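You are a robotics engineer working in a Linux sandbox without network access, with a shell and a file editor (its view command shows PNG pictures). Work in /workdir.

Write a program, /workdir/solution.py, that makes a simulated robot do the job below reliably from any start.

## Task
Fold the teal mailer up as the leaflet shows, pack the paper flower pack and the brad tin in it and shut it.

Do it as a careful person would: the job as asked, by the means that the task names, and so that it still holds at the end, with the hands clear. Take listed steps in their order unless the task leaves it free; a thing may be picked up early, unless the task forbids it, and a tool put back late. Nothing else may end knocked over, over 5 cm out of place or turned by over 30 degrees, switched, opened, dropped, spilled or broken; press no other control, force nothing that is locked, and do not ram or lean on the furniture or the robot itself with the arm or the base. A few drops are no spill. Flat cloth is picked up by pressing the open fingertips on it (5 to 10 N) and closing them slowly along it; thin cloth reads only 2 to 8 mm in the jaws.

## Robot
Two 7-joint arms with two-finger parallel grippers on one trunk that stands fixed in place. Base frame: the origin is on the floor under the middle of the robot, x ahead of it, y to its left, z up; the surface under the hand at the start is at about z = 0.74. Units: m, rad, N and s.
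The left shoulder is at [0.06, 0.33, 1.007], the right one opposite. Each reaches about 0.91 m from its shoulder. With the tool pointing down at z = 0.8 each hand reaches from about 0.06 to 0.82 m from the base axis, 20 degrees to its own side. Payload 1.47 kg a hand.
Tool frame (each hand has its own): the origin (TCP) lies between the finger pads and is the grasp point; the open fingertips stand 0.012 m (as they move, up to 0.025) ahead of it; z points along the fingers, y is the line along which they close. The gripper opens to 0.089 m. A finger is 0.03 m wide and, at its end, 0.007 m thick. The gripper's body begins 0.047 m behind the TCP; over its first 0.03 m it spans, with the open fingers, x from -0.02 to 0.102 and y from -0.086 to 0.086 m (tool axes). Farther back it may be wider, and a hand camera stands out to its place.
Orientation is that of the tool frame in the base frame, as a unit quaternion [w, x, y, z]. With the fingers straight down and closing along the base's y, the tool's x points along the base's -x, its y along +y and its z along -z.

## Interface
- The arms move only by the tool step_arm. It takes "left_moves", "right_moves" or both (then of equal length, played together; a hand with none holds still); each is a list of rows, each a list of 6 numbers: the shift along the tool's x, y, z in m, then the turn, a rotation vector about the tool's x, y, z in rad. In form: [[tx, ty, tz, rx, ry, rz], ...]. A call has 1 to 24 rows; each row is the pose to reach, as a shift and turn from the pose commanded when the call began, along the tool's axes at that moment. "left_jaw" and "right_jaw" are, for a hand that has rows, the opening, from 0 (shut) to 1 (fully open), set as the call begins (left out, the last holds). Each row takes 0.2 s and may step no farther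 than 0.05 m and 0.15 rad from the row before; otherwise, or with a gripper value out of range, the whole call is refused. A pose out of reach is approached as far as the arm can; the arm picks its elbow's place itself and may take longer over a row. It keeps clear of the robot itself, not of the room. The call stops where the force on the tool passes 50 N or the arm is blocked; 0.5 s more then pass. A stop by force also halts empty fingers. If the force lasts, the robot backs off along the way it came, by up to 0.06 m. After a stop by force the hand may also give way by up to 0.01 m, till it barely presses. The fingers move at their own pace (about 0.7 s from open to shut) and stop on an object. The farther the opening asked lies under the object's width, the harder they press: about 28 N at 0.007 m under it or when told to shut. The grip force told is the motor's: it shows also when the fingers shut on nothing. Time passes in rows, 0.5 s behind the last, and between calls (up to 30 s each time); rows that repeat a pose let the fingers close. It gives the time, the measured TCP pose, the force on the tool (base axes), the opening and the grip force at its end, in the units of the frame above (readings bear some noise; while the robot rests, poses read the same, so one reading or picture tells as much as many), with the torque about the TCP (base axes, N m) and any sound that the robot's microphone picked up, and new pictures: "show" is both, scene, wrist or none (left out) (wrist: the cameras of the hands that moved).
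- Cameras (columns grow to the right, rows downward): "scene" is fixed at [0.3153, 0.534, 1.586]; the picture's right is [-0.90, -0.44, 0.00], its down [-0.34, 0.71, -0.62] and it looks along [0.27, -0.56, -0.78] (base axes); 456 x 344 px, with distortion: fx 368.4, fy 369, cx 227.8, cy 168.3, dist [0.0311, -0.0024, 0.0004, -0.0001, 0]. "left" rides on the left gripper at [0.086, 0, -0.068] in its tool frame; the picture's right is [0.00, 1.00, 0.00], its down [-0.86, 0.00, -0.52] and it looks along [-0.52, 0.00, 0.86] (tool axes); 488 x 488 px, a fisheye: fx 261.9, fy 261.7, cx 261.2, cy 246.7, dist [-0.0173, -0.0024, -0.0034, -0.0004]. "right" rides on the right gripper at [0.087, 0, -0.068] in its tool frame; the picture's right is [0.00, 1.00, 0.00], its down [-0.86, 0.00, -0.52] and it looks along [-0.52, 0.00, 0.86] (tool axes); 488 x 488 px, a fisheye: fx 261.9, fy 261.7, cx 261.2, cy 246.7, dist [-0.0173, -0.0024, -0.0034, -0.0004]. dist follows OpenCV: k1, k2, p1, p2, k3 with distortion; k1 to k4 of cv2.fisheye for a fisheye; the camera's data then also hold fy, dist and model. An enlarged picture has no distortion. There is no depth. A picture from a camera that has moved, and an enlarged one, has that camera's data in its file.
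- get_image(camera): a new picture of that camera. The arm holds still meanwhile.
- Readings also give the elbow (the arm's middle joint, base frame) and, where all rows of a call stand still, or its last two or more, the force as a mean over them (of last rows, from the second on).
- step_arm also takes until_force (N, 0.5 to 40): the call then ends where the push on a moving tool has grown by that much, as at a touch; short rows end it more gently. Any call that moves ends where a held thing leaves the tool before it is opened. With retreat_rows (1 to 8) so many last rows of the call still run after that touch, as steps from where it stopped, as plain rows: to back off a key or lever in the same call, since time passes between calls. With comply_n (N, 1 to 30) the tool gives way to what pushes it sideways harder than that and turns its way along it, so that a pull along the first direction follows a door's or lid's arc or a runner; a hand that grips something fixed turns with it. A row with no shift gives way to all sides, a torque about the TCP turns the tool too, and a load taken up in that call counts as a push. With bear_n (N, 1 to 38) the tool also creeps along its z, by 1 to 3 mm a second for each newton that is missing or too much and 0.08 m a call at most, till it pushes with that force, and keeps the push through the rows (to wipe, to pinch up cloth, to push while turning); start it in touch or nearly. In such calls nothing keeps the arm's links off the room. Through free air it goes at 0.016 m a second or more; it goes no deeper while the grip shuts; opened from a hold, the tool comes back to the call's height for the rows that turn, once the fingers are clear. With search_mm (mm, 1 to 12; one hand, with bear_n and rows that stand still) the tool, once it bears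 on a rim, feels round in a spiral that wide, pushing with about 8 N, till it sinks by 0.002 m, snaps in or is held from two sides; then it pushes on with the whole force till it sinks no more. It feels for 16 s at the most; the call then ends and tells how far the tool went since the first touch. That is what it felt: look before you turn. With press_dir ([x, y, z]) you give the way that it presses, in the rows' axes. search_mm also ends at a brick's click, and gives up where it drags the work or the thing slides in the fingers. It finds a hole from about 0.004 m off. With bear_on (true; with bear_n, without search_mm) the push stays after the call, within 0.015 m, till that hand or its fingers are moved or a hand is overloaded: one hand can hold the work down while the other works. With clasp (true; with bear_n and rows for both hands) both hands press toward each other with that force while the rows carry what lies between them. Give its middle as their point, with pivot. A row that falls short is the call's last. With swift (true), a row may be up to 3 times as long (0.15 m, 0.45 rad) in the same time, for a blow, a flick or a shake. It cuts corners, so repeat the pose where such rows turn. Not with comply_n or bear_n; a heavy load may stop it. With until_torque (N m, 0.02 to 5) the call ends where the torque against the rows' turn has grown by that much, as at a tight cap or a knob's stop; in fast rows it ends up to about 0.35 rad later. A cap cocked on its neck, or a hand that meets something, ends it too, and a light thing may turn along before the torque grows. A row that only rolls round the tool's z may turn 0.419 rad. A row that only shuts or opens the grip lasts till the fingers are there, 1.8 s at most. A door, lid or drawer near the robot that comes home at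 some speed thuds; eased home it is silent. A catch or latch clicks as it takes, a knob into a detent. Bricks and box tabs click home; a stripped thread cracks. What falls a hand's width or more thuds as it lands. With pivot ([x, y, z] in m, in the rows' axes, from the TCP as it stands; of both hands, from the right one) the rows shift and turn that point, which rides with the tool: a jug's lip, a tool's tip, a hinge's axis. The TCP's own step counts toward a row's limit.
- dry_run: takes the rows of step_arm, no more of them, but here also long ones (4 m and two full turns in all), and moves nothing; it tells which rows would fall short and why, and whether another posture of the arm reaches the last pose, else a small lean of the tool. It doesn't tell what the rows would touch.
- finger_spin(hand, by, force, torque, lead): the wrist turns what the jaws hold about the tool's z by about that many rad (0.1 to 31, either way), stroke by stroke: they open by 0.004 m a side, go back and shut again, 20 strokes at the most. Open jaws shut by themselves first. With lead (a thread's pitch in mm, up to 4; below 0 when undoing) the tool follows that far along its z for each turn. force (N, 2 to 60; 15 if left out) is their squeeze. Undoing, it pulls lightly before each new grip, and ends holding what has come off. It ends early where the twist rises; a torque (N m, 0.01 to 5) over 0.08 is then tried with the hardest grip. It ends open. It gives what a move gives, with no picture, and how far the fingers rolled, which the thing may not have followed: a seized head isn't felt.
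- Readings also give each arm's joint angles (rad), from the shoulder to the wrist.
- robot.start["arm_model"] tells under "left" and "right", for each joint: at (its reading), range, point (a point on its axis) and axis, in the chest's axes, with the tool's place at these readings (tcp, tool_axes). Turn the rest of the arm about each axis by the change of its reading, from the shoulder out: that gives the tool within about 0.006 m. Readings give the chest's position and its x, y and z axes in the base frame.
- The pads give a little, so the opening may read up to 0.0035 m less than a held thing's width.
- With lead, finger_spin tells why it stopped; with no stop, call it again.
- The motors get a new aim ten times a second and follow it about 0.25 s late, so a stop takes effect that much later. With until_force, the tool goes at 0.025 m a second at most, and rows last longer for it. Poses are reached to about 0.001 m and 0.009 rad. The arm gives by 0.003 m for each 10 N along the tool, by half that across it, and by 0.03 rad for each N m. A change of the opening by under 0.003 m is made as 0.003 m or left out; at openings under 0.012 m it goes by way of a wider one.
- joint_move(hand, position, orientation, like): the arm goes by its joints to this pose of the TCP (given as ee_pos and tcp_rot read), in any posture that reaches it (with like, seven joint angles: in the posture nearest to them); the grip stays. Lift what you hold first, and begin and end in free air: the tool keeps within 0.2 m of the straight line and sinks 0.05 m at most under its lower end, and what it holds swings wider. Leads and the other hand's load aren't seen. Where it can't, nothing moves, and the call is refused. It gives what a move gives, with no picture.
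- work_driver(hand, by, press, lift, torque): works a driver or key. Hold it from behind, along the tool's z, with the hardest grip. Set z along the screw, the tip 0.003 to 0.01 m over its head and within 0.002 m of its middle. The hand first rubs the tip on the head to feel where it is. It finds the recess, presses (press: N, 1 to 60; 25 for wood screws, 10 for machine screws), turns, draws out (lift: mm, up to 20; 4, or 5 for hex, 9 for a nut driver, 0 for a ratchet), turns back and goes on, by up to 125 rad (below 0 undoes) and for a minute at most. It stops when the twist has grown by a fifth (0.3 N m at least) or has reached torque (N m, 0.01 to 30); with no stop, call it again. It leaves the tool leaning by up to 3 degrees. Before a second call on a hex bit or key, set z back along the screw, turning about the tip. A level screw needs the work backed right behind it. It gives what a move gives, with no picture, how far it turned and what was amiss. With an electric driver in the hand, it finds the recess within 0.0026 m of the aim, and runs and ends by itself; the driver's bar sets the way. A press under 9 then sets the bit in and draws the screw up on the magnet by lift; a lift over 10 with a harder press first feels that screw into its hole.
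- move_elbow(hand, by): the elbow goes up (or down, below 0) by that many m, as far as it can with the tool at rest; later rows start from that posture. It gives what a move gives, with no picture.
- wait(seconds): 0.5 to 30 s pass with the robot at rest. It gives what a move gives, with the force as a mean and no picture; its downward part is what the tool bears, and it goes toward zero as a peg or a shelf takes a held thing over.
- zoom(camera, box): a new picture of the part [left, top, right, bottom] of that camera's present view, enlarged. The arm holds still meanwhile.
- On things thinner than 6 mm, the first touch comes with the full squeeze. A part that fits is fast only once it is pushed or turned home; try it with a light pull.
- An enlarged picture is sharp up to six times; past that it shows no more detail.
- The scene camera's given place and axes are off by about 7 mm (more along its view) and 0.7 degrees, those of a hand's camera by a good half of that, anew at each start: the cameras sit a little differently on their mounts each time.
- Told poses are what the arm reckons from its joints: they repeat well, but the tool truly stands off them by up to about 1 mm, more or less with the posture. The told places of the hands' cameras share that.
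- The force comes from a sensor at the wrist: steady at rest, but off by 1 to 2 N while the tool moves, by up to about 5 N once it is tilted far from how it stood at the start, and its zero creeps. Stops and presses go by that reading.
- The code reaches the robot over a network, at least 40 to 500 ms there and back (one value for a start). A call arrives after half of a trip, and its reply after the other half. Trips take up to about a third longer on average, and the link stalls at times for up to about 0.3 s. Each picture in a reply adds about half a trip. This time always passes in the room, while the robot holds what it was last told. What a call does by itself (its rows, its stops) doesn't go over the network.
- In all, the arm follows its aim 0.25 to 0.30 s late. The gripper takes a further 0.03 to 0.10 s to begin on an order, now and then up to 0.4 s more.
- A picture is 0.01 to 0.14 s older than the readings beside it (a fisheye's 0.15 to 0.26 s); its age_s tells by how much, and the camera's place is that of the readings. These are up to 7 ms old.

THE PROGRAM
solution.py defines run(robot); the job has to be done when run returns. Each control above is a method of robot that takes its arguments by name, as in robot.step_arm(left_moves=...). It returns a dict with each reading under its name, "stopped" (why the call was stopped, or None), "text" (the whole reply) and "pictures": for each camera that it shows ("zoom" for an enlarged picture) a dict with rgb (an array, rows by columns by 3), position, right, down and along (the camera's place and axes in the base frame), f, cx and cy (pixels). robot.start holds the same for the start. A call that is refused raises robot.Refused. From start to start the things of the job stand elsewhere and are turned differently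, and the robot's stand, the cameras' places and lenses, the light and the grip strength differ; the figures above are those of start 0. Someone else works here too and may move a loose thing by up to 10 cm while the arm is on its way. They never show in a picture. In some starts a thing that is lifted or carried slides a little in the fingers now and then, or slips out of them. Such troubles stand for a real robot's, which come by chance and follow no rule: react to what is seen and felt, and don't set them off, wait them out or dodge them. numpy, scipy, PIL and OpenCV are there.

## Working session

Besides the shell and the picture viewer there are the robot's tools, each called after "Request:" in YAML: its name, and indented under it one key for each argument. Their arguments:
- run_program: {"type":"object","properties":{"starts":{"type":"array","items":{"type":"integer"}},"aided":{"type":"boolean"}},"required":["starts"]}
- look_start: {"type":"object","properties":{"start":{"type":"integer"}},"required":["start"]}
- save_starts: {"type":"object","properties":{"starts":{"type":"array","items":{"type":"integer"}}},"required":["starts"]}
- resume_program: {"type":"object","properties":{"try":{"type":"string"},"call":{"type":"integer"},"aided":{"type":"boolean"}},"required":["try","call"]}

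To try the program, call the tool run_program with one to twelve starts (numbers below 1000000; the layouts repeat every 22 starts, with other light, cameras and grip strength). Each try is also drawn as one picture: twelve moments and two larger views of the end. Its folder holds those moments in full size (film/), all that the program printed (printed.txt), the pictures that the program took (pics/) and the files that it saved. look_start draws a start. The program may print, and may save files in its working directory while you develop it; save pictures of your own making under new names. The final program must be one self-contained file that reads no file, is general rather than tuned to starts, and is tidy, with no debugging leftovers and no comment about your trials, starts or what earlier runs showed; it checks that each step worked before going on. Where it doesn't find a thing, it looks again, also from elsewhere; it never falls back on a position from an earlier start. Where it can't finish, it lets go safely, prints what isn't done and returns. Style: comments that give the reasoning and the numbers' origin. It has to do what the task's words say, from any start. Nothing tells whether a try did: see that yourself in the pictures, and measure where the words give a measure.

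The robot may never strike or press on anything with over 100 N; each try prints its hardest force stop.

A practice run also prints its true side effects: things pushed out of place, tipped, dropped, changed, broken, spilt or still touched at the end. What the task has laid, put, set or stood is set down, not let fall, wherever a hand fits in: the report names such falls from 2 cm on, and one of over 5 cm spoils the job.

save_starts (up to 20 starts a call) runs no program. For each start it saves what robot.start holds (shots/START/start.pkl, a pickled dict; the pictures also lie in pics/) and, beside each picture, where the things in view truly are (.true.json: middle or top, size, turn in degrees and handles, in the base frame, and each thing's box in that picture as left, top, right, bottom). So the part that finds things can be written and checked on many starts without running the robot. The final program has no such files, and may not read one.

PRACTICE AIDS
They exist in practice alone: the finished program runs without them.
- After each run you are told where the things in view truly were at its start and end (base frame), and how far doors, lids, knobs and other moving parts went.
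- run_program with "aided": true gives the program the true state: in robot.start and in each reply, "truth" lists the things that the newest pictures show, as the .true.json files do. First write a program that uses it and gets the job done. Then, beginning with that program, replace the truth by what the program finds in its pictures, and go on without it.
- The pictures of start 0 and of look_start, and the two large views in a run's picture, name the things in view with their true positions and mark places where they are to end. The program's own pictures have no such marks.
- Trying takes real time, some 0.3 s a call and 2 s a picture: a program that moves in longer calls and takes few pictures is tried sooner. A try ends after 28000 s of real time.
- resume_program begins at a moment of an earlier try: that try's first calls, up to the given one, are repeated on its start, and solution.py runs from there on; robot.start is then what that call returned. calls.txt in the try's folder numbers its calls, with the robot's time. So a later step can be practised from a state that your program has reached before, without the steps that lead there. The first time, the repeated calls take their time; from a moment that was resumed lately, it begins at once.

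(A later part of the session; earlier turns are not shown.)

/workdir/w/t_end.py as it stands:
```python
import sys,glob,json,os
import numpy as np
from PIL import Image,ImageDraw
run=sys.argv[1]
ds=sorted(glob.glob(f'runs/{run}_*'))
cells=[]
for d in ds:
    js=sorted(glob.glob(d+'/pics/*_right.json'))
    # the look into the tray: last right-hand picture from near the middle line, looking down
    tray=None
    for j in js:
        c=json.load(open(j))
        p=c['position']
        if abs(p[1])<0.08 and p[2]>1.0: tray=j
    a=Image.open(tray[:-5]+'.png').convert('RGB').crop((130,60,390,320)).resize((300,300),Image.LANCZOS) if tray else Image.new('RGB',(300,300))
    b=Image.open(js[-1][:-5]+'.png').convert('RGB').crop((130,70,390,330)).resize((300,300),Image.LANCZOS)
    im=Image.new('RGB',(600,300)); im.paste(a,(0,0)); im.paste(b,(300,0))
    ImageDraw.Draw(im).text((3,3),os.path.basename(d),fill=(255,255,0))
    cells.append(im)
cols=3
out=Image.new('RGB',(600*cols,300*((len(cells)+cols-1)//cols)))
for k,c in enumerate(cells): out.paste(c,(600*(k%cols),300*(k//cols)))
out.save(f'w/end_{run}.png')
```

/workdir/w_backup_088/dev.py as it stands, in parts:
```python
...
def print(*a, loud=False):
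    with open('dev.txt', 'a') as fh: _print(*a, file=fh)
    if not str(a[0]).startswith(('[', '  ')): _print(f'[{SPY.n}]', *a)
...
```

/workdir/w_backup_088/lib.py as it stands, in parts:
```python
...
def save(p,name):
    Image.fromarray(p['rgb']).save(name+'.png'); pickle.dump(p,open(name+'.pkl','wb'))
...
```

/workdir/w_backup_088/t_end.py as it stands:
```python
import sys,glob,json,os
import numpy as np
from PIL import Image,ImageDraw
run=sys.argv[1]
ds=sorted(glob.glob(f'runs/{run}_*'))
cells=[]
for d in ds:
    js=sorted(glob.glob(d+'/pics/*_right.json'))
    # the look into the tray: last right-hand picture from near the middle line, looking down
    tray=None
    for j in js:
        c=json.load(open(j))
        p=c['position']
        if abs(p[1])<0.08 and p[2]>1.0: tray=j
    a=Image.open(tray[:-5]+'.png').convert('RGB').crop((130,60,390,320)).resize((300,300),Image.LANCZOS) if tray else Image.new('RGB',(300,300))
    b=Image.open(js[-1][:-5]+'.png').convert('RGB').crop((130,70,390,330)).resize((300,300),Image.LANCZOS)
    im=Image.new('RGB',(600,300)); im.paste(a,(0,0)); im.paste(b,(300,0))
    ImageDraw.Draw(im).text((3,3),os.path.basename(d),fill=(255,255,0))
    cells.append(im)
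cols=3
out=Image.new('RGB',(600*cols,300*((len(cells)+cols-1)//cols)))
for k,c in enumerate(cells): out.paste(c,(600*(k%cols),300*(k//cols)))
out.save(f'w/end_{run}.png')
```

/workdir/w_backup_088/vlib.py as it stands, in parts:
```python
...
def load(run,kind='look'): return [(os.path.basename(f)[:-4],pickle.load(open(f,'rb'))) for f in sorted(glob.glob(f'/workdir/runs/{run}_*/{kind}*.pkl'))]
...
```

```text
truly, at the start (base frame, m): teal mailer middle [0.531, -0.203, 0.741], turned -129.0 degrees; paper flower pack middle [0.49, 0.183, 0.749], turned 43.0 degrees; teal mailer inside top [0.534, -0.206, 0.743], turned -129.0 degrees; brad tin middle [0.563, -0.444, 0.749], turned 137.0 degrees; teal mailer left front ear middle [0.534, -0.067, 0.741], turned to -0.0 degrees (shut 90.0, open 0.0); teal mailer left inner wall middle [0.648, -0.058, 0.741], turned to 0.0 degrees (shut 90.0, open 0.0); teal mailer left wall top middle [0.627, -0.084, 0.741], turned to 0.0 degrees (shut 90.0, open 0.0); teal mailer left outer wall middle [0.605, -0.111, 0.741], turned to -0.0 degrees (shut 90.0, open 0.0); teal mailer right inner wall middle [0.414, -0.348, 0.741], turned to 0.0 degrees (shut 90.0, open 0.0); teal mailer right wall top middle [0.435, -0.322, 0.741], turned to 0.0 degrees (shut 90.0, open 0.0); teal mailer right back ear middle [0.527, -0.339, 0.741], turned to 0.0 degrees (shut 90.0, open 0.0); teal mailer right outer wall middle [0.456, -0.296, 0.741], turned to -0.0 degrees (shut 90.0, open 0.0); teal mailer right lid wing middle [0.598, -0.385, 0.741], turned to 0.0 degrees (shut 90.0, open 0.0); teal mailer front wall middle [0.466, -0.151, 0.741], turned to 0.0 degrees (shut 90.0, open 0.0); teal mailer left back ear middle [0.663, -0.171,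 0.741], turned to 0.0 degrees (shut 90.0, open 0.0); teal mailer right front ear middle [0.398, -0.236, 0.741], turned to -0.0 degrees (shut 90.0, open 0.0)
truly, at the end (base frame, m): teal mailer left wall top middle [0.494, 0.086, 0.803], turned to 90.1 degrees (shut 90.0, open 0.0); teal mailer right wall top middle [0.498, -0.084, 0.803], turned to 87.1 degrees (shut 90.0, open 0.0); teal mailer left outer wall middle [0.494, 0.089, 0.772], turned to 89.5 degrees (shut 90.0, open 0.0); teal mailer right outer wall middle [0.498, -0.088, 0.772], turned to 89.5 degrees (shut 90.0, open 0.0); teal mailer left lid wing middle [0.494, 0.078, 0.779], turned to 88.9 degrees (shut 90.0, open 0.0); teal mailer right lid wing middle [0.498, -0.077, 0.779], turned to 88.9 degrees (shut 90.0, open 0.0); teal mailer left inner wall middle [0.494, 0.082, 0.773], turned to 89.2 degrees (shut 90.0, open 0.0); teal mailer right inner wall middle [0.497, -0.081, 0.773], turned to 92.2 degrees (shut 90.0, open 0.0); teal mailer lid middle [0.496, 0.001, 0.802], turned to 89.6 degrees (shut 90.0, open 0.0); teal mailer back wall middle [0.549, 0.002, 0.772], turned to 91.2 degrees (shut 90.0, open 0.0); teal mailer front wall middle [0.442, 0.0, 0.772], turned to 89.1 degrees (shut 90.0, open 0.0)
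truly, parts that move: teal mailer left front ear turns from 90 (shut) to 0 (open) degrees: -0 at the start, -0 to 172 on the way, 89.5 at the end; teal mailer left inner wall turns from 90 (shut) to 0 (open) degrees: 0 at the start, 0 to 109.5 on the way, 89.2 at the end; teal mailer left wall top turns from 90 (shut) to 0 (open) degrees: 0 at the start, 0 to 99.2 on the way, 90.1 at the end; teal mailer left outer wall turns from 90 (shut) to 0 (open) degrees: -0 at the start, -1.4 to 90.4 on the way, 89.5 at the end; teal mailer right inner wall turns from 90 (shut) to 0 (open) degrees: 0 at the start, 0 to 109.5 on the way, 92.2 at the end; teal mailer right wall top turns from 90 (shut) to 0 (open) degrees: 0 at the start, 0 to 99.1 on the way, 87.1 at the end; teal mailer right back ear turns from 90 (shut) to 0 (open) degrees: 0 at the start, 0 to 172 on the way, 89.5 at the end; teal mailer right outer wall turns from 90 (shut) to 0 (open) degrees: -0 at the start, -0 to 90.4 on the way, 89.5 at the end

start 8030: the program ran to its end; ended at 950 s after 531 calls; force stops 0; side effects: none; picture: runs/115_start8030/film.png
truly, at the start (base frame, m): teal mailer middle [0.506, -0.006, 0.741], turned -128.0 degrees; paper flower pack middle [0.597, 0.325, 0.749], turned 5.0 degrees; teal mailer inside top [0.509, -0.009, 0.743], turned -128.0 degrees; brad tin middle [0.549, -0.319, 0.749], turned -174.0 degrees; teal mailer right inner wall middle [0.391, -0.153, 0.741], turned to 0.0 degrees (shut 90.0, open 0.0); teal mailer right wall top middle [0.412, -0.127, 0.741], turned to 0.0 degrees (shut 90.0, open 0.0); teal mailer left front ear middle [0.507, 0.13, 0.741], turned to -0.0 degrees (shut 90.0, open 0.0); teal mailer right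 outer wall middle [0.433, -0.1, 0.741], turned to -0.0 degrees (shut 90.0, open 0.0); teal mailer right back ear middle [0.504, -0.143, 0.741], turned to 0.0 degrees (shut 90.0, open 0.0); teal mailer front wall middle [0.44, 0.045, 0.741], turned to 0.0 degrees (shut 90.0, open 0.0); teal mailer right lid wing middle [0.576, -0.187, 0.741], turned to 0.0 degrees (shut 90.0, open 0.0); teal mailer right front ear middle [0.374, -0.041, 0.741], turned to -0.0 degrees (shut 90.0, open 0.0); teal mailer left outer wall middle [0.579, 0.088, 0.741], turned to -0.0 degrees (shut 90.0, open 0.0); teal mailer left wall top middle [0.6, 0.114, 0.741], turned to 0.0 degrees (shut 90.0, open 0.0); teal mailer left inner wall middle [0.62, 0.141, 0.741], turned to 0.0 degrees (shut 90.0, open 0.0); teal mailer back wall middle [0.572, -0.058, 0.741], turned to -0.0 degrees (shut 90.0, open 0.0)
truly, at the end (base frame, m): teal mailer right wall top middle [0.494, -0.085, 0.803], turned to 89.4 degrees (shut 90.0, open 0.0); teal mailer left wall top middle [0.493, 0.085, 0.802], turned to 91.4 degrees (shut 90.0, open 0.0); teal mailer right outer wall middle [0.494, -0.089, 0.772], turned to 89.5 degrees (shut 90.0, open 0.0); teal mailer left outer wall middle [0.493, 0.088, 0.772], turned to 89.5 degrees (shut 90.0, open 0.0); teal mailer right lid wing middle [0.495, -0.078, 0.779], turned to 88.9 degrees (shut 90.0, open 0.0); teal mailer left lid wing middle [0.494, 0.077, 0.779], turned to 89.0 degrees (shut 90.0, open 0.0); teal mailer right inner wall middle [0.494, -0.082, 0.773], turned to 90.0 degrees (shut 90.0, open 0.0); teal mailer left inner wall middle [0.493, 0.081, 0.772], turned to 88.0 degrees (shut 90.0, open 0.0); teal mailer lid middle [0.494, 0.0,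 0.801], turned to 90.3 degrees (shut 90.0, open 0.0); teal mailer back wall middle [0.547, 0.0, 0.772], turned to 91.2 degrees (shut 90.0, open 0.0); teal mailer front wall middle [0.44, -0.001, 0.772], turned to 89.1 degrees (shut 90.0, open 0.0)
truly, parts that move: teal mailer right inner wall turns from 90 (shut) to 0 (open) degrees: 0 at the start, 0 to 110 on the way, 90 at the end; teal mailer right wall top turns from 90 (shut) to 0 (open) degrees: 0 at the start, 0 to 99.1 on the way, 89.4 at the end; teal mailer left front ear turns from 90 (shut) to 0 (open) degrees: -0 at the start, -0 to 172 on the way, 89.5 at the end; teal mailer right outer wall turns from 90 (shut) to 0 (open) degrees: -0 at the start, -0 to 90.4 on the way, 89.5 at the end; teal mailer right back ear turns from 90 (shut) to 0 (open) degrees: 0 at the start, 0 to 172 on the way, 89.5 at the end; teal mailer front wall turns from 90 (shut) to 0 (open) degrees: 0 at the start, -0.1 to 90.9 on the way, 89.1 at the end; teal mailer right lid wing turns from 90 (shut) to 0 (open) degrees: 0 at the start, 0 to 91.8 on the way, 88.9 at the end; teal mailer right front ear turns from 90 (shut) to 0 (open) degrees: -0 at the start, -0 to 172 on the way, 89.5 at the end

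start 8031: the program ran to its end; ended at 1038 s after 513 calls; force stops 0; side effects: none; picture: runs/115_start8031/film.png
truly, at the start (base frame, m): teal mailer middle [0.594, -0.072, 0.741], turned -82.0 degrees; paper flower pack middle [0.668, 0.239, 0.749], turned -163.0 degrees; teal mailer inside top [0.598, -0.072, 0.743], turned -82.0 degrees; brad tin middle [0.671, -0.35, 0.749], turned 155.0 degrees; teal mailer left inner wall middle [0.567, 0.112, 0.741], turned to 0.0 degrees (shut 90.0, open 0.0); teal mailer left front ear middle [0.497, 0.023, 0.741], turned to -0.0 degrees (shut 90.0, open 0.0); teal mailer left wall top middle [0.572, 0.079, 0.741], turned to 0.0 degrees (shut 90.0, open 0.0); teal mailer left outer wall middle [0.577, 0.045, 0.741], turned to -0.0 degrees (shut 90.0, open 0.0); teal mailer left back ear middle [0.66, 0.047, 0.741], turned to 0.0 degrees (shut 90.0, open 0.0); teal mailer front wall middle [0.511, -0.085, 0.741], turned to 0.0 degrees (shut 90.0, open 0.0); teal mailer left lid wing middle [0.745, 0.05, 0.741], turned to 0.0 degrees (shut 90.0, open 0.0)
truly, at the end (base frame, m): teal mailer right wall top middle [0.508, -0.086, 0.803], turned to 88.3 degrees (shut 90.0, open 0.0); teal mailer left wall top middle [0.505, 0.084, 0.803], turned to 88.9 degrees (shut 90.0, open 0.0); teal mailer right outer wall middle [0.508, -0.089, 0.772], turned to 89.5 degrees (shut 90.0, open 0.0); teal mailer left outer wall middle [0.505, 0.088, 0.772], turned to 89.5 degrees (shut 90.0, open 0.0); teal mailer right lid wing middle [0.509, -0.078, 0.779], turned to 88.9 degrees (shut 90.0, open 0.0); teal mailer left lid wing middle [0.506, 0.077, 0.779], turned to 88.9 degrees (shut 90.0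, open 0.0); teal mailer right inner wall middle [0.508, -0.082, 0.773], turned to 91.1 degrees (shut 90.0, open 0.0); teal mailer left inner wall middle [0.505, 0.081, 0.773], turned to 90.4 degrees (shut 90.0, open 0.0); teal mailer lid middle [0.507, -0.001, 0.801], turned to 90.1 degrees (shut 90.0, open 0.0); teal mailer front wall middle [0.453, -0.002, 0.772], turned to 89.1 degrees (shut 90.0, open 0.0); teal mailer back wall middle [0.559, 0.0, 0.772], turned to 91.3 degrees (shut 90.0, open 0.0)
truly, parts that move: teal mailer left inner wall turns from 90 (shut) to 0 (open) degrees: 0 at the start, 0 to 110.1 on the way, 90.4 at the end; teal mailer left front ear turns from 90 (shut) to 0 (open) degrees: -0 at the start, -0.1 to 172 on the way, 89.5 at the end; teal mailer left wall top turns from 90 (shut) to 0 (open) degrees: 0 at the start, 0 to 98.6 on the way, 88.9 at the end; teal mailer left outer wall turns from 90 (shut) to 0 (open) degrees: -0 at the start, -1.1 to 90.4 on the way, 89.5 at the end; teal mailer left back ear turns from 90 (shut) to 0 (open) degrees: 0 at the start, -0.2 to 172 on the way, 89.5 at the end; teal mailer front wall turns from 90 (shut) to 0 (open) degrees: 0 at the start, -0.1 to 95.7 on the way, 89.1 at the end; teal mailer left lid wing turns from 90 (shut) to 0 (open) degrees: 0 at the start, -0.4 to 91.8 on the way, 88.9 at the end; teal mailer right front ear turns from 90 (shut) to 0 (open) degrees: -0 at the start, -0 to 172 on the way, 89.5 at the end

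start 8032: the program ran to its end; ended at 992 s after 516 calls; force stops 0; side effects: none; picture: runs/115_start8032/film.png
truly, at the start (base frame, m): teal mailer middle [0.536, -0.095, 0.741], turned -91.0 degrees; paper flower pack middle [0.587, 0.312, 0.749], turned -121.0 degrees; teal mailer inside top [0.54, -0.095, 0.743], turned -91.0 degrees; brad tin middle [0.602, -0.366, 0.749], turned 33.0 degrees; teal mailer right wall top middle [0.532, -0.248, 0.741], turned to 0.0 degrees (shut 90.0, open 0.0); teal mailer right inner wall middle [0.531, -0.281, 0.741], turned to 0.0 degrees (shut 90.0, open 0.0); teal mailer right outer wall middle [0.533, -0.214, 0.741], turned to -0.0 degrees (shut 90.0, open 0.0); teal mailer right front ear middle [0.451, -0.202, 0.741], turned to -0.0 degrees (shut 90.0, open 0.0); teal mailer left front ear middle [0.456, 0.015, 0.741], turned to -0.0 degrees (shut 90.0, open 0.0); teal mailer right back ear middle [0.616, -0.206, 0.741], turned to 0.0 degrees (shut 90.0, open 0.0); teal mailer left inner wall middle [0.54, 0.091, 0.741], turned to 0.0 degrees (shut 90.0, open 0.0); teal mailer left wall top middle [0.539, 0.057, 0.741], turned to 0.0 degrees (shut 90.0, open 0.0); teal mailer left outer wall middle [0.538, 0.024, 0.741], turned to -0.0 degrees (shut 90.0, open 0.0); teal mailer front wall middle [0.452, -0.093, 0.741], turned to 0.0 degrees (shut 90.0, open 0.0); teal mailer back wall middle [0.62, -0.097, 0.741], turned to -0.0 degrees (shut 90.0, open 0.0); teal mailer left back ear middle [0.621, 0.011, 0.741], turned to 0.0 degrees (shut 90.0, open 0.0)
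truly, at the end (base frame, m): teal mailer right wall top middle [0.494, -0.085, 0.803], turned to 89.6 degrees (shut 90.0, open 0.0); teal mailer left wall top middle [0.491, 0.085, 0.802], turned to 93.2 degrees (shut 90.0, open 0.0); teal mailer right outer wall middle [0.494, -0.088, 0.772], turned to 89.5 degrees (shut 90.0, open 0.0); teal mailer left outer wall middle [0.491, 0.089, 0.772], turned to 89.6 degrees (shut 90.0, open 0.0); teal mailer right lid wing middle [0.494, -0.077, 0.779], turned to 88.9 degrees (shut 90.0, open 0.0); teal mailer left lid wing middle [0.492, 0.078, 0.779], turned to 88.9 degrees (shut 90.0, open 0.0); teal mailer right inner wall middle [0.494, -0.081, 0.773], turned to 89.8 degrees (shut 90.0, open 0.0); teal mailer left inner wall middle [0.491, 0.081, 0.772], turned to 86.1 degrees (shut 90.0, open 0.0); teal mailer lid middle [0.493, 0.0, 0.801], turned to 89.9 degrees (shut 90.0, open 0.0); teal mailer back wall middle [0.545, 0.001, 0.772], turned to 91.3 degrees (shut 90.0, open 0.0); teal mailer front wall middle [0.439, -0.001, 0.772], turned to 89.1 degrees (shut 90.0, open 0.0)
truly, parts that move: teal mailer right wall top turns from 90 (shut) to 0 (open) degrees: 0 at the start, 0 to 99 on the way, 89.6 at the end; teal mailer right inner wall turns from 90 (shut) to 0 (open) degrees: 0 at the start, 0 to 109.6 on the way, 89.8 at the end; teal mailer right outer wall turns from 90 (shut) to 0 (open) degrees: -0 at the start, -0 to 90.4 on the way, 89.5 at the end; teal mailer right front ear turns from 90 (shut) to 0 (open) degrees: -0 at the start, -0 to 172 on the way, 89.5 at the end; teal mailer left front ear turns from 90 (shut) to 0 (open) degrees: -0 at the start, -0.1 to 172 on the way, 89.5 at the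 end; teal mailer right back ear turns from 90 (shut) to 0 (open) degrees: 0 at the start, 0 to 172 on the way, 89.5 at the end; teal mailer left inner wall turns from 90 (shut) to 0 (open) degrees: 0 at the start, 0 to 99.2 on the way, 86.1 at the end; teal mailer left wall top turns from 90 (shut) to 0 (open) degrees: 0 at the start, 0 to 99.3 on the way, 93.2 at the end

start 8033: the program ran to its end; ended at 1013 s after 541 calls; force stops 0; side effects: none; picture: runs/115_start8033/film.png
truly, at the start (base frame, m): teal mailer middle [0.556, -0.163, 0.741], turned -101.0 degrees; paper flower pack middle [0.634, 0.274, 0.749], turned -11.0 degrees; teal mailer inside top [0.56, -0.164, 0.743], turned -101.0 degrees; brad tin middle [0.655, -0.373, 0.749], turned 40.0 degrees; teal mailer left front ear middle [0.495, -0.041, 0.741], turned to -0.0 degrees (shut 90.0, open 0.0); teal mailer left inner wall middle [0.591, 0.019, 0.741], turned to 0.0 degrees (shut 90.0, open 0.0); teal mailer left wall top middle [0.585, -0.013, 0.741], turned to 0.0 degrees (shut 90.0, open 0.0); teal mailer left outer wall middle [0.578, -0.046, 0.741], turned to -0.0 degrees (shut 90.0, open 0.0); teal mailer front wall middle [0.474, -0.148, 0.741], turned to 0.0 degrees (shut 90.0, open 0.0); teal mailer left back ear middle [0.657, -0.072, 0.741], turned to 0.0 degrees (shut 90.0, open 0.0)
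truly, at the end (base frame, m): teal mailer left wall top middle [0.509, 0.086, 0.802], turned to 90.5 degrees (shut 90.0, open 0.0); teal mailer right wall top middle [0.511, -0.085, 0.803], turned to 88.8 degrees (shut 90.0, open 0.0); teal mailer left outer wall middle [0.509, 0.089, 0.772], turned to 89.5 degrees (shut 90.0, open 0.0); teal mailer right outer wall middle [0.511, -0.088, 0.772], turned to 89.5 degrees (shut 90.0, open 0.0); teal mailer left lid wing middle [0.51, 0.078, 0.779], turned to 88.9 degrees (shut 90.0, open 0.0); teal mailer right lid wing middle [0.511, -0.077, 0.779], turned to 89.0 degrees (shut 90.0, open 0.0); teal mailer left inner wall middle [0.509, 0.082, 0.772], turned to 88.8 degrees (shut 90.0, open 0.0); teal mailer right inner wall middle [0.51, -0.081, 0.773], turned to 90.5 degrees (shut 90.0, open 0.0); teal mailer lid middle [0.51, 0.0, 0.801], turned to 90.1 degrees (shut 90.0, open 0.0); teal mailer back wall middle [0.563, 0.001, 0.772], turned to 91.2 degrees (shut 90.0, open 0.0); teal mailer front wall middle [0.456, 0.0, 0.772], turned to 89.1 degrees (shut 90.0, open 0.0)
truly, parts that move: teal mailer left front ear turns from 90 (shut) to 0 (open) degrees: -0 at the start, -0.1 to 172 on the way, 89.5 at the end; teal mailer left inner wall turns from 90 (shut) to 0 (open) degrees: 0 at the start, 0 to 109.8 on the way, 88.8 at the end; teal mailer left wall top turns from 90 (shut) to 0 (open) degrees: 0 at the start, 0 to 99.3 on the way, 90.5 at the end; teal mailer left outer wall turns from 90 (shut) to 0 (open) degrees: -0 at the start, -1.2 to 90.4 on the way, 89.5 at the end; teal mailer front wall turns from 90 (shut) to 0 (open) degrees: 0 at the start, 0 to 96.9 on the way, 89.1 at the end; teal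 mailer left back ear turns from 90 (shut) to 0 (open) degrees: 0 at the start, -0.5 to 172 on the way, 89.5 at the end; teal mailer right front ear turns from 90 (shut) to 0 (open) degrees: -0 at the start, -0 to 172 on the way, 89.5 at the end; teal mailer right wall top turns from 90 (shut) to 0 (open) degrees: 0 at the start, 0 to 99.2 on the way, 88.8 at the end
brad tin packed: stopped in row 6 (right hand): the held thing left the tool; the commanded pose is now the measured one
```

```bash
cd /workdir && python3 w/t_end.py 115; for d in runs/115_*; do echo "$d: $(cat $d/printed.txt)"; done; ls runs/115_start8033/pics | grep png | awk -F_ '$1>440' | tr '\n' ' '; echo; sed -n 425,480p runs/115_start8033/calls.txt | tr '\n' ';'
```

```text
runs/115_start8023: 
runs/115_start8024: 
runs/115_start8025: 
runs/115_start8026: 
runs/115_start8027: 
runs/115_start8028: 
runs/115_start8029: 
runs/115_start8030: 
runs/115_start8031: 
runs/115_start8032: 
runs/115_start8033: brad tin packed: stopped in row 6 (right hand): the held thing left the tool; the commanded pose is now the measured one
446_left.png 447_right.png 452_left.png 460_right.png 462_right.png 476_left.png 477_right.png 482_right.png 489_right.png 491_right.png 508_left.png 509_right.png 515_right.png 541_left.png 542_right.png 585_left.png 586_right.png 598_left.png 599_right.png 
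425 780.6 s step_arm;426 782.0 s joint_move;427 783.5 s joint_move;428 786.6 s step_arm;429 786.8 s get_image;430 789.3 s step_arm;431 790.4 s step_arm;432 792.7 s joint_move;433 795.0 s step_arm;434 796.2 s step_arm;435 796.4 s get_image;436 797.9 s step_arm;437 798.1 s get_image;438 799.4 s step_arm;439 801.9 s step_arm;440 803.8 s step_arm;441 806.7 s step_arm;442 809.6 s step_arm;443 810.8 s step_arm;444 814.3 s step_arm;445 817.9 s step_arm;446 819.5 s step_arm;447 821.2 s step_arm;448 823.1 s step_arm;449 825.8 s step_arm;450 826.8 s joint_move;451 828.2 s joint_move;452 829.8 s joint_move;453 831.5 s step_arm;454 831.7 s get_image;455 832.0 s get_image;456 834.6 s step_arm;457 836.0 s joint_move;458 837.5 s joint_move;459 840.6 s step_arm;460 840.8 s get_image;461 843.9 s step_arm;462 845.4 s step_arm;463 846.7 s joint_move;464 848.1 s joint_move;465 850.2 s step_arm;466 853.3 s step_arm;467 855.3 s step_arm;468 857.2 s step_arm;469 859.5 s joint_move;470 861.8 s joint_move;471 864.1 s joint_move;472 866.3 s step_arm;473 869.4 s step_arm;474 871.3 s step_arm;475 877.2 s step_arm;476 878.5 s step_arm;477 880.2 s step_arm;478 881.5 s step_arm;479 883.0 s step_arm;480 884.9 s step_arm;
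```

View /workdir/w/end_115.png

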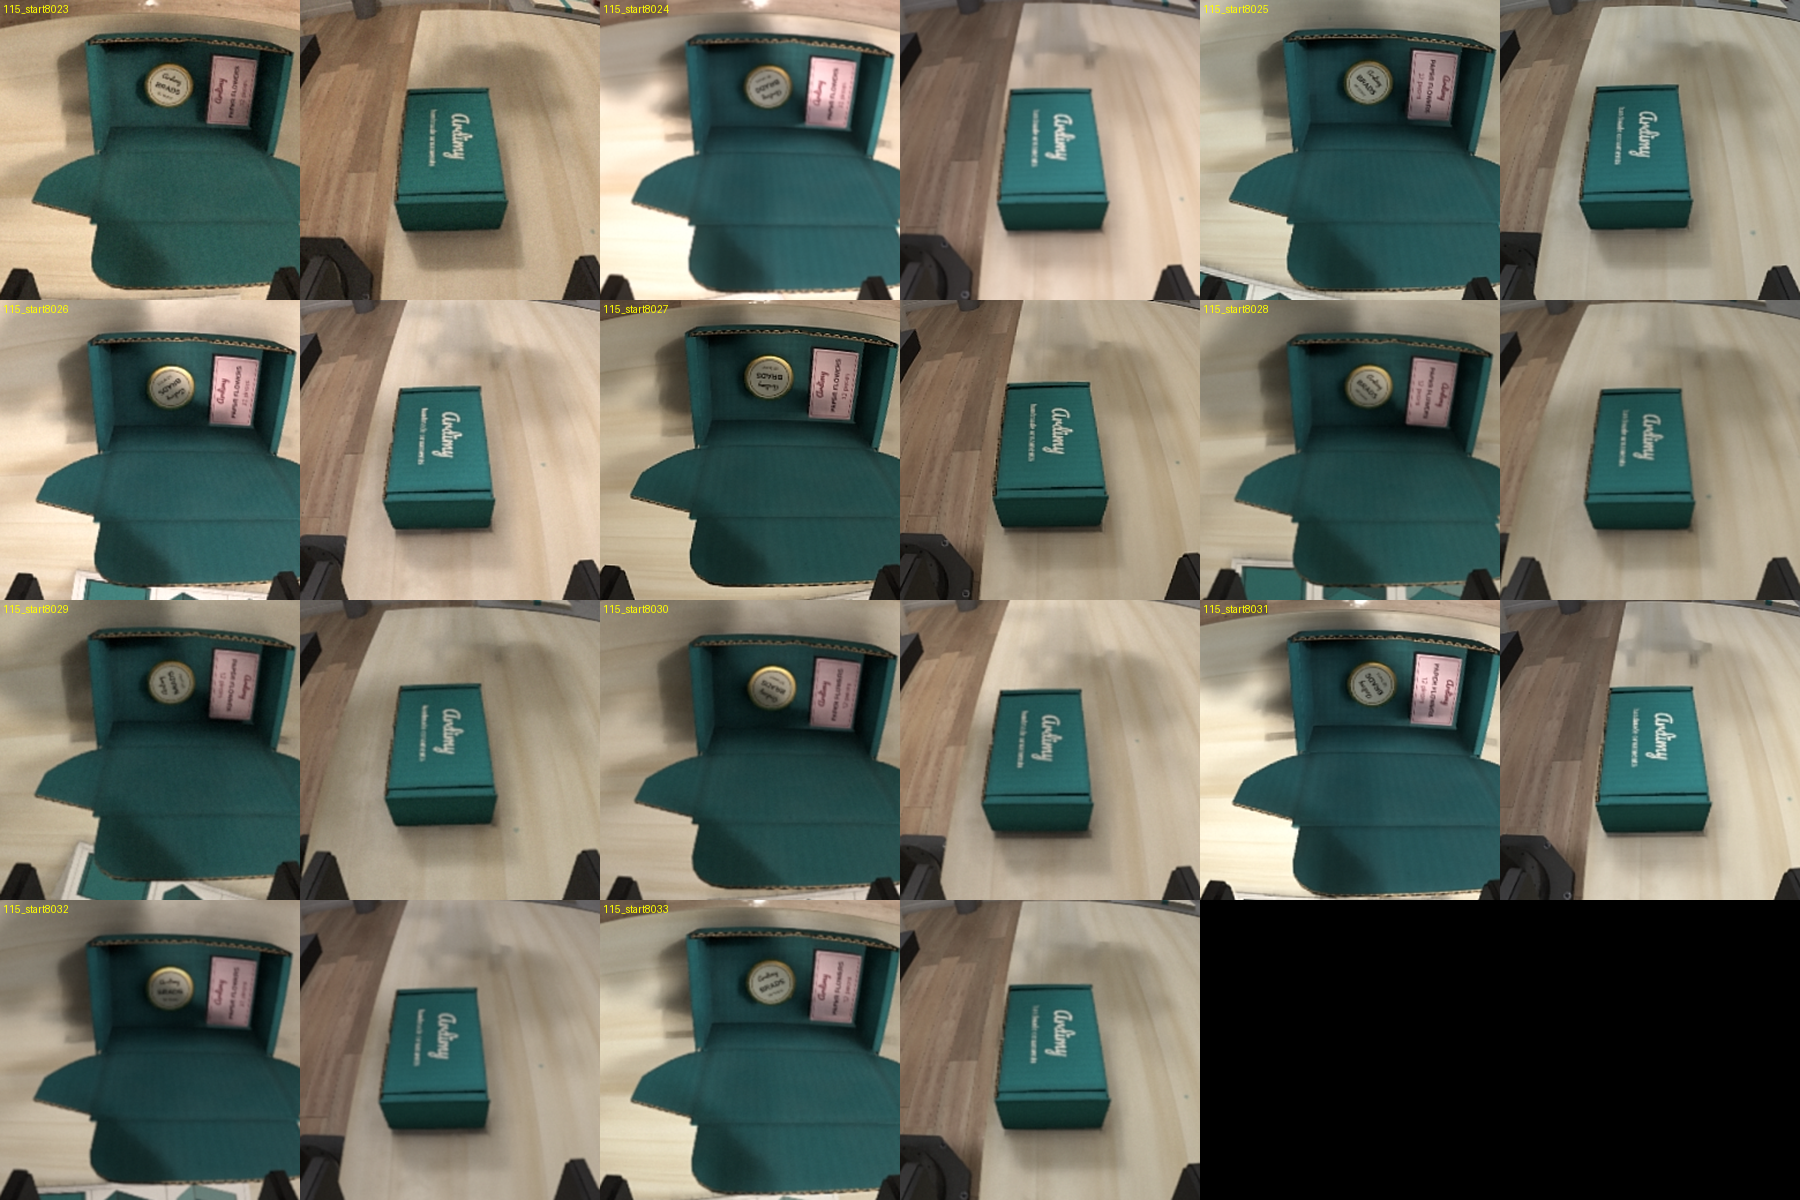

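```bash
cd /workdir && for s in 115_start8033 114_start8017; do echo == $s; grep -n "" runs/$s/calls.txt | cut -d: -f2- | sed -n '405,430p' | tr '\n' ';'; echo; done; sed -n 463,480p runs/114_start8017/calls.txt | tr '\n' ';'; python3 - <<'E'
from PIL import Image, ImageDraw
d='runs/115_start8033'
names=['460_right','462_right','477_right','482_right','489_right','491_right','509_right','515_right']
ims=[]
for n in names:
    im=Image.open(f'{d}/pics/{n}.png').convert('RGB').resize((400,400))
    ImageDraw.Draw(im).text((3,3),n,fill=(255,0,0)); ims.append(im)
o=Image.new('RGB',(1600,800))
for k,i in enumerate(ims): o.paste(i,(400*(k%4),400*(k//4)))
o.save('w/inc_8033.png')
import json
for n in names: print(n,[round(x,3) for x in json.load(open(f'{d}/pics/{n}.json'))['position']])
E
```

```text
== 115_start8033
405 752.8 s step_arm;406 753.9 s step_arm;407 754.1 s get_image;408 755.6 s step_arm;409 755.8 s get_image;410 757.1 s step_arm;411 759.7 s step_arm;412 761.6 s step_arm;413 763.6 s step_arm;414 764.9 s step_arm;415 766.5 s step_arm;416 768.6 s step_arm;417 770.0 s joint_move;418 771.5 s joint_move;419 773.0 s joint_move;420 774.3 s joint_move;421 775.6 s joint_move;422 777.3 s step_arm;423 777.5 s get_image;424 777.8 s get_image;425 780.6 s step_arm;426 782.0 s joint_move;427 783.5 s joint_move;428 786.6 s step_arm;429 786.8 s get_image;430 789.3 s step_arm;
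== 114_start8017
405 775.9 s step_arm;406 778.6 s step_arm;407 780.1 s joint_move;408 781.5 s joint_move;409 782.6 s joint_move;410 784.4 s step_arm;411 784.6 s get_image;412 785.0 s get_image;413 787.7 s step_arm;414 789.2 s joint_move;415 790.8 s joint_move;416 794.0 s step_arm;417 794.2 s get_image;418 796.9 s step_arm;419 798.5 s step_arm;420 800.0 s joint_move;421 801.5 s joint_move;422 803.9 s step_arm;423 805.0 s step_arm;424 805.3 s get_image;425 806.9 s step_arm;426 807.1 s get_image;427 808.5 s step_arm;428 811.1 s step_arm;429 813.1 s step_arm;430 814.5 s step_arm;
463 872.8 s step_arm;464 874.0 s step_arm;465 874.2 s get_image;466 875.9 s step_arm;467 876.1 s get_image;468 877.5 s step_arm;469 880.1 s step_arm;470 882.1 s step_arm;471 884.2 s step_arm;472 885.2 s step_arm;473 886.7 s step_arm;474 888.7 s step_arm;475 890.0 s step_arm;476 892.4 s step_arm;477 894.9 s step_arm;478 896.3 s step_arm;479 897.9 s step_arm;480 900.0 s step_arm;460_right [0.605, -0.288, 0.932]
462_right [0.604, -0.286, 0.866]
477_right [0.509, -0.242, 1.05]
482_right [0.422, -0.036, 1.058]
489_right [0.568, -0.275, 0.932]
491_right [0.568, -0.274, 0.866]
509_right [0.509, -0.242, 1.049]
515_right [0.421, -0.036, 1.058]
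```

View /workdir/w/inc_8033.png

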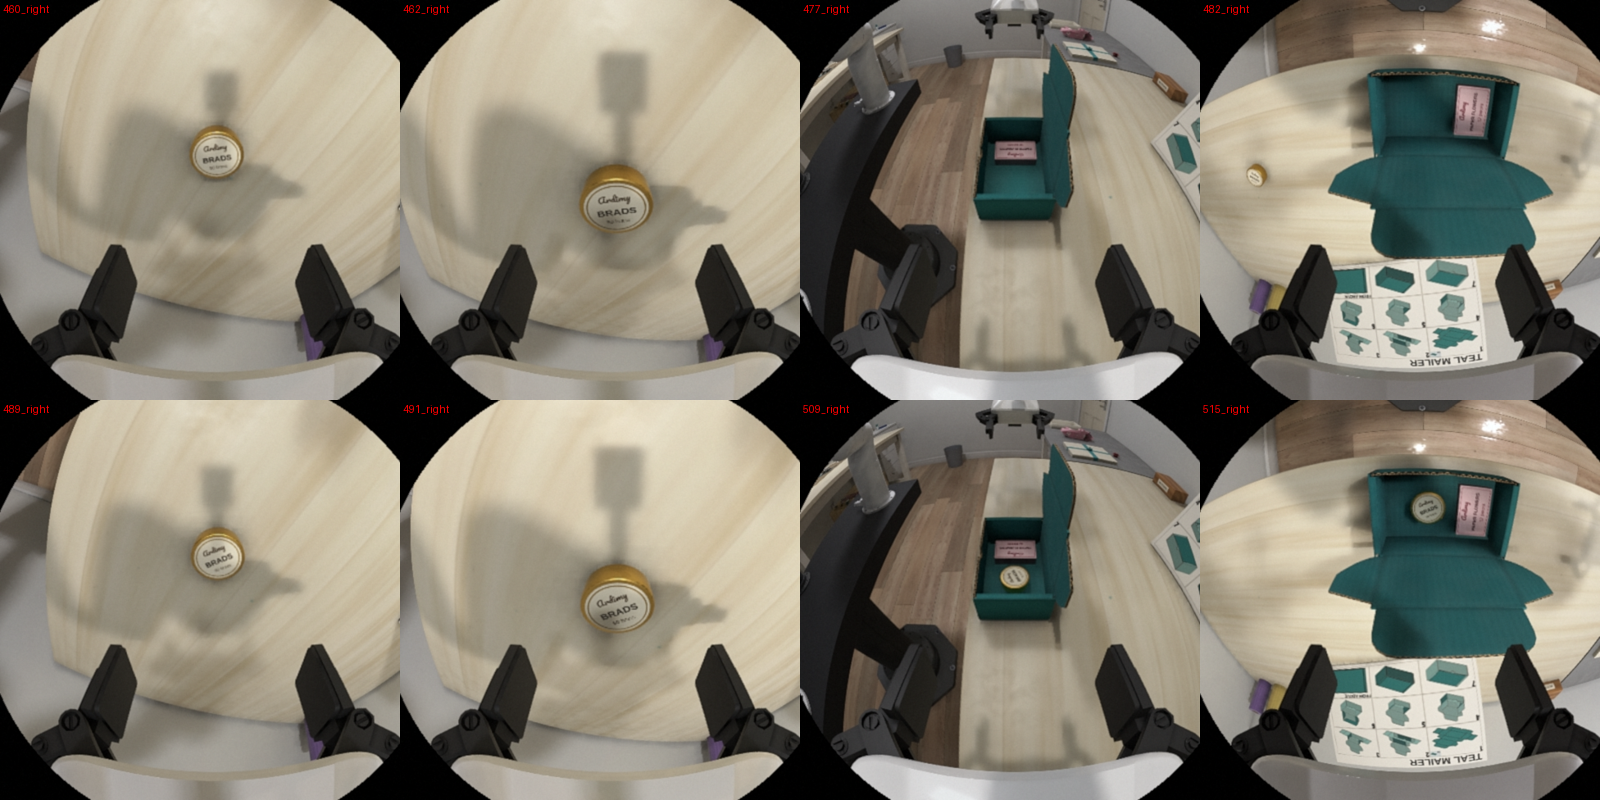

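```bash
cd /workdir && cmp solution.py runs/115_start8033/solution.py && cmp solution.py runs/114_start8012/solution.py && echo "file is the one that was tried"; grep -nE "open\(|pickle|truth|imwrite|\.save\(|np\.load|time\.sleep|TODO|debug" solution.py; grep -nE "^(import|from) " solution.py; awk 'length>100' solution.py | wc -l; python3 -m py_compile solution.py && echo compiles
```

```text
file is the one that was tried
13:import re
15:import cv2
16:import numpy as np
17:from scipy.spatial.transform import Rotation
0
compiles
```

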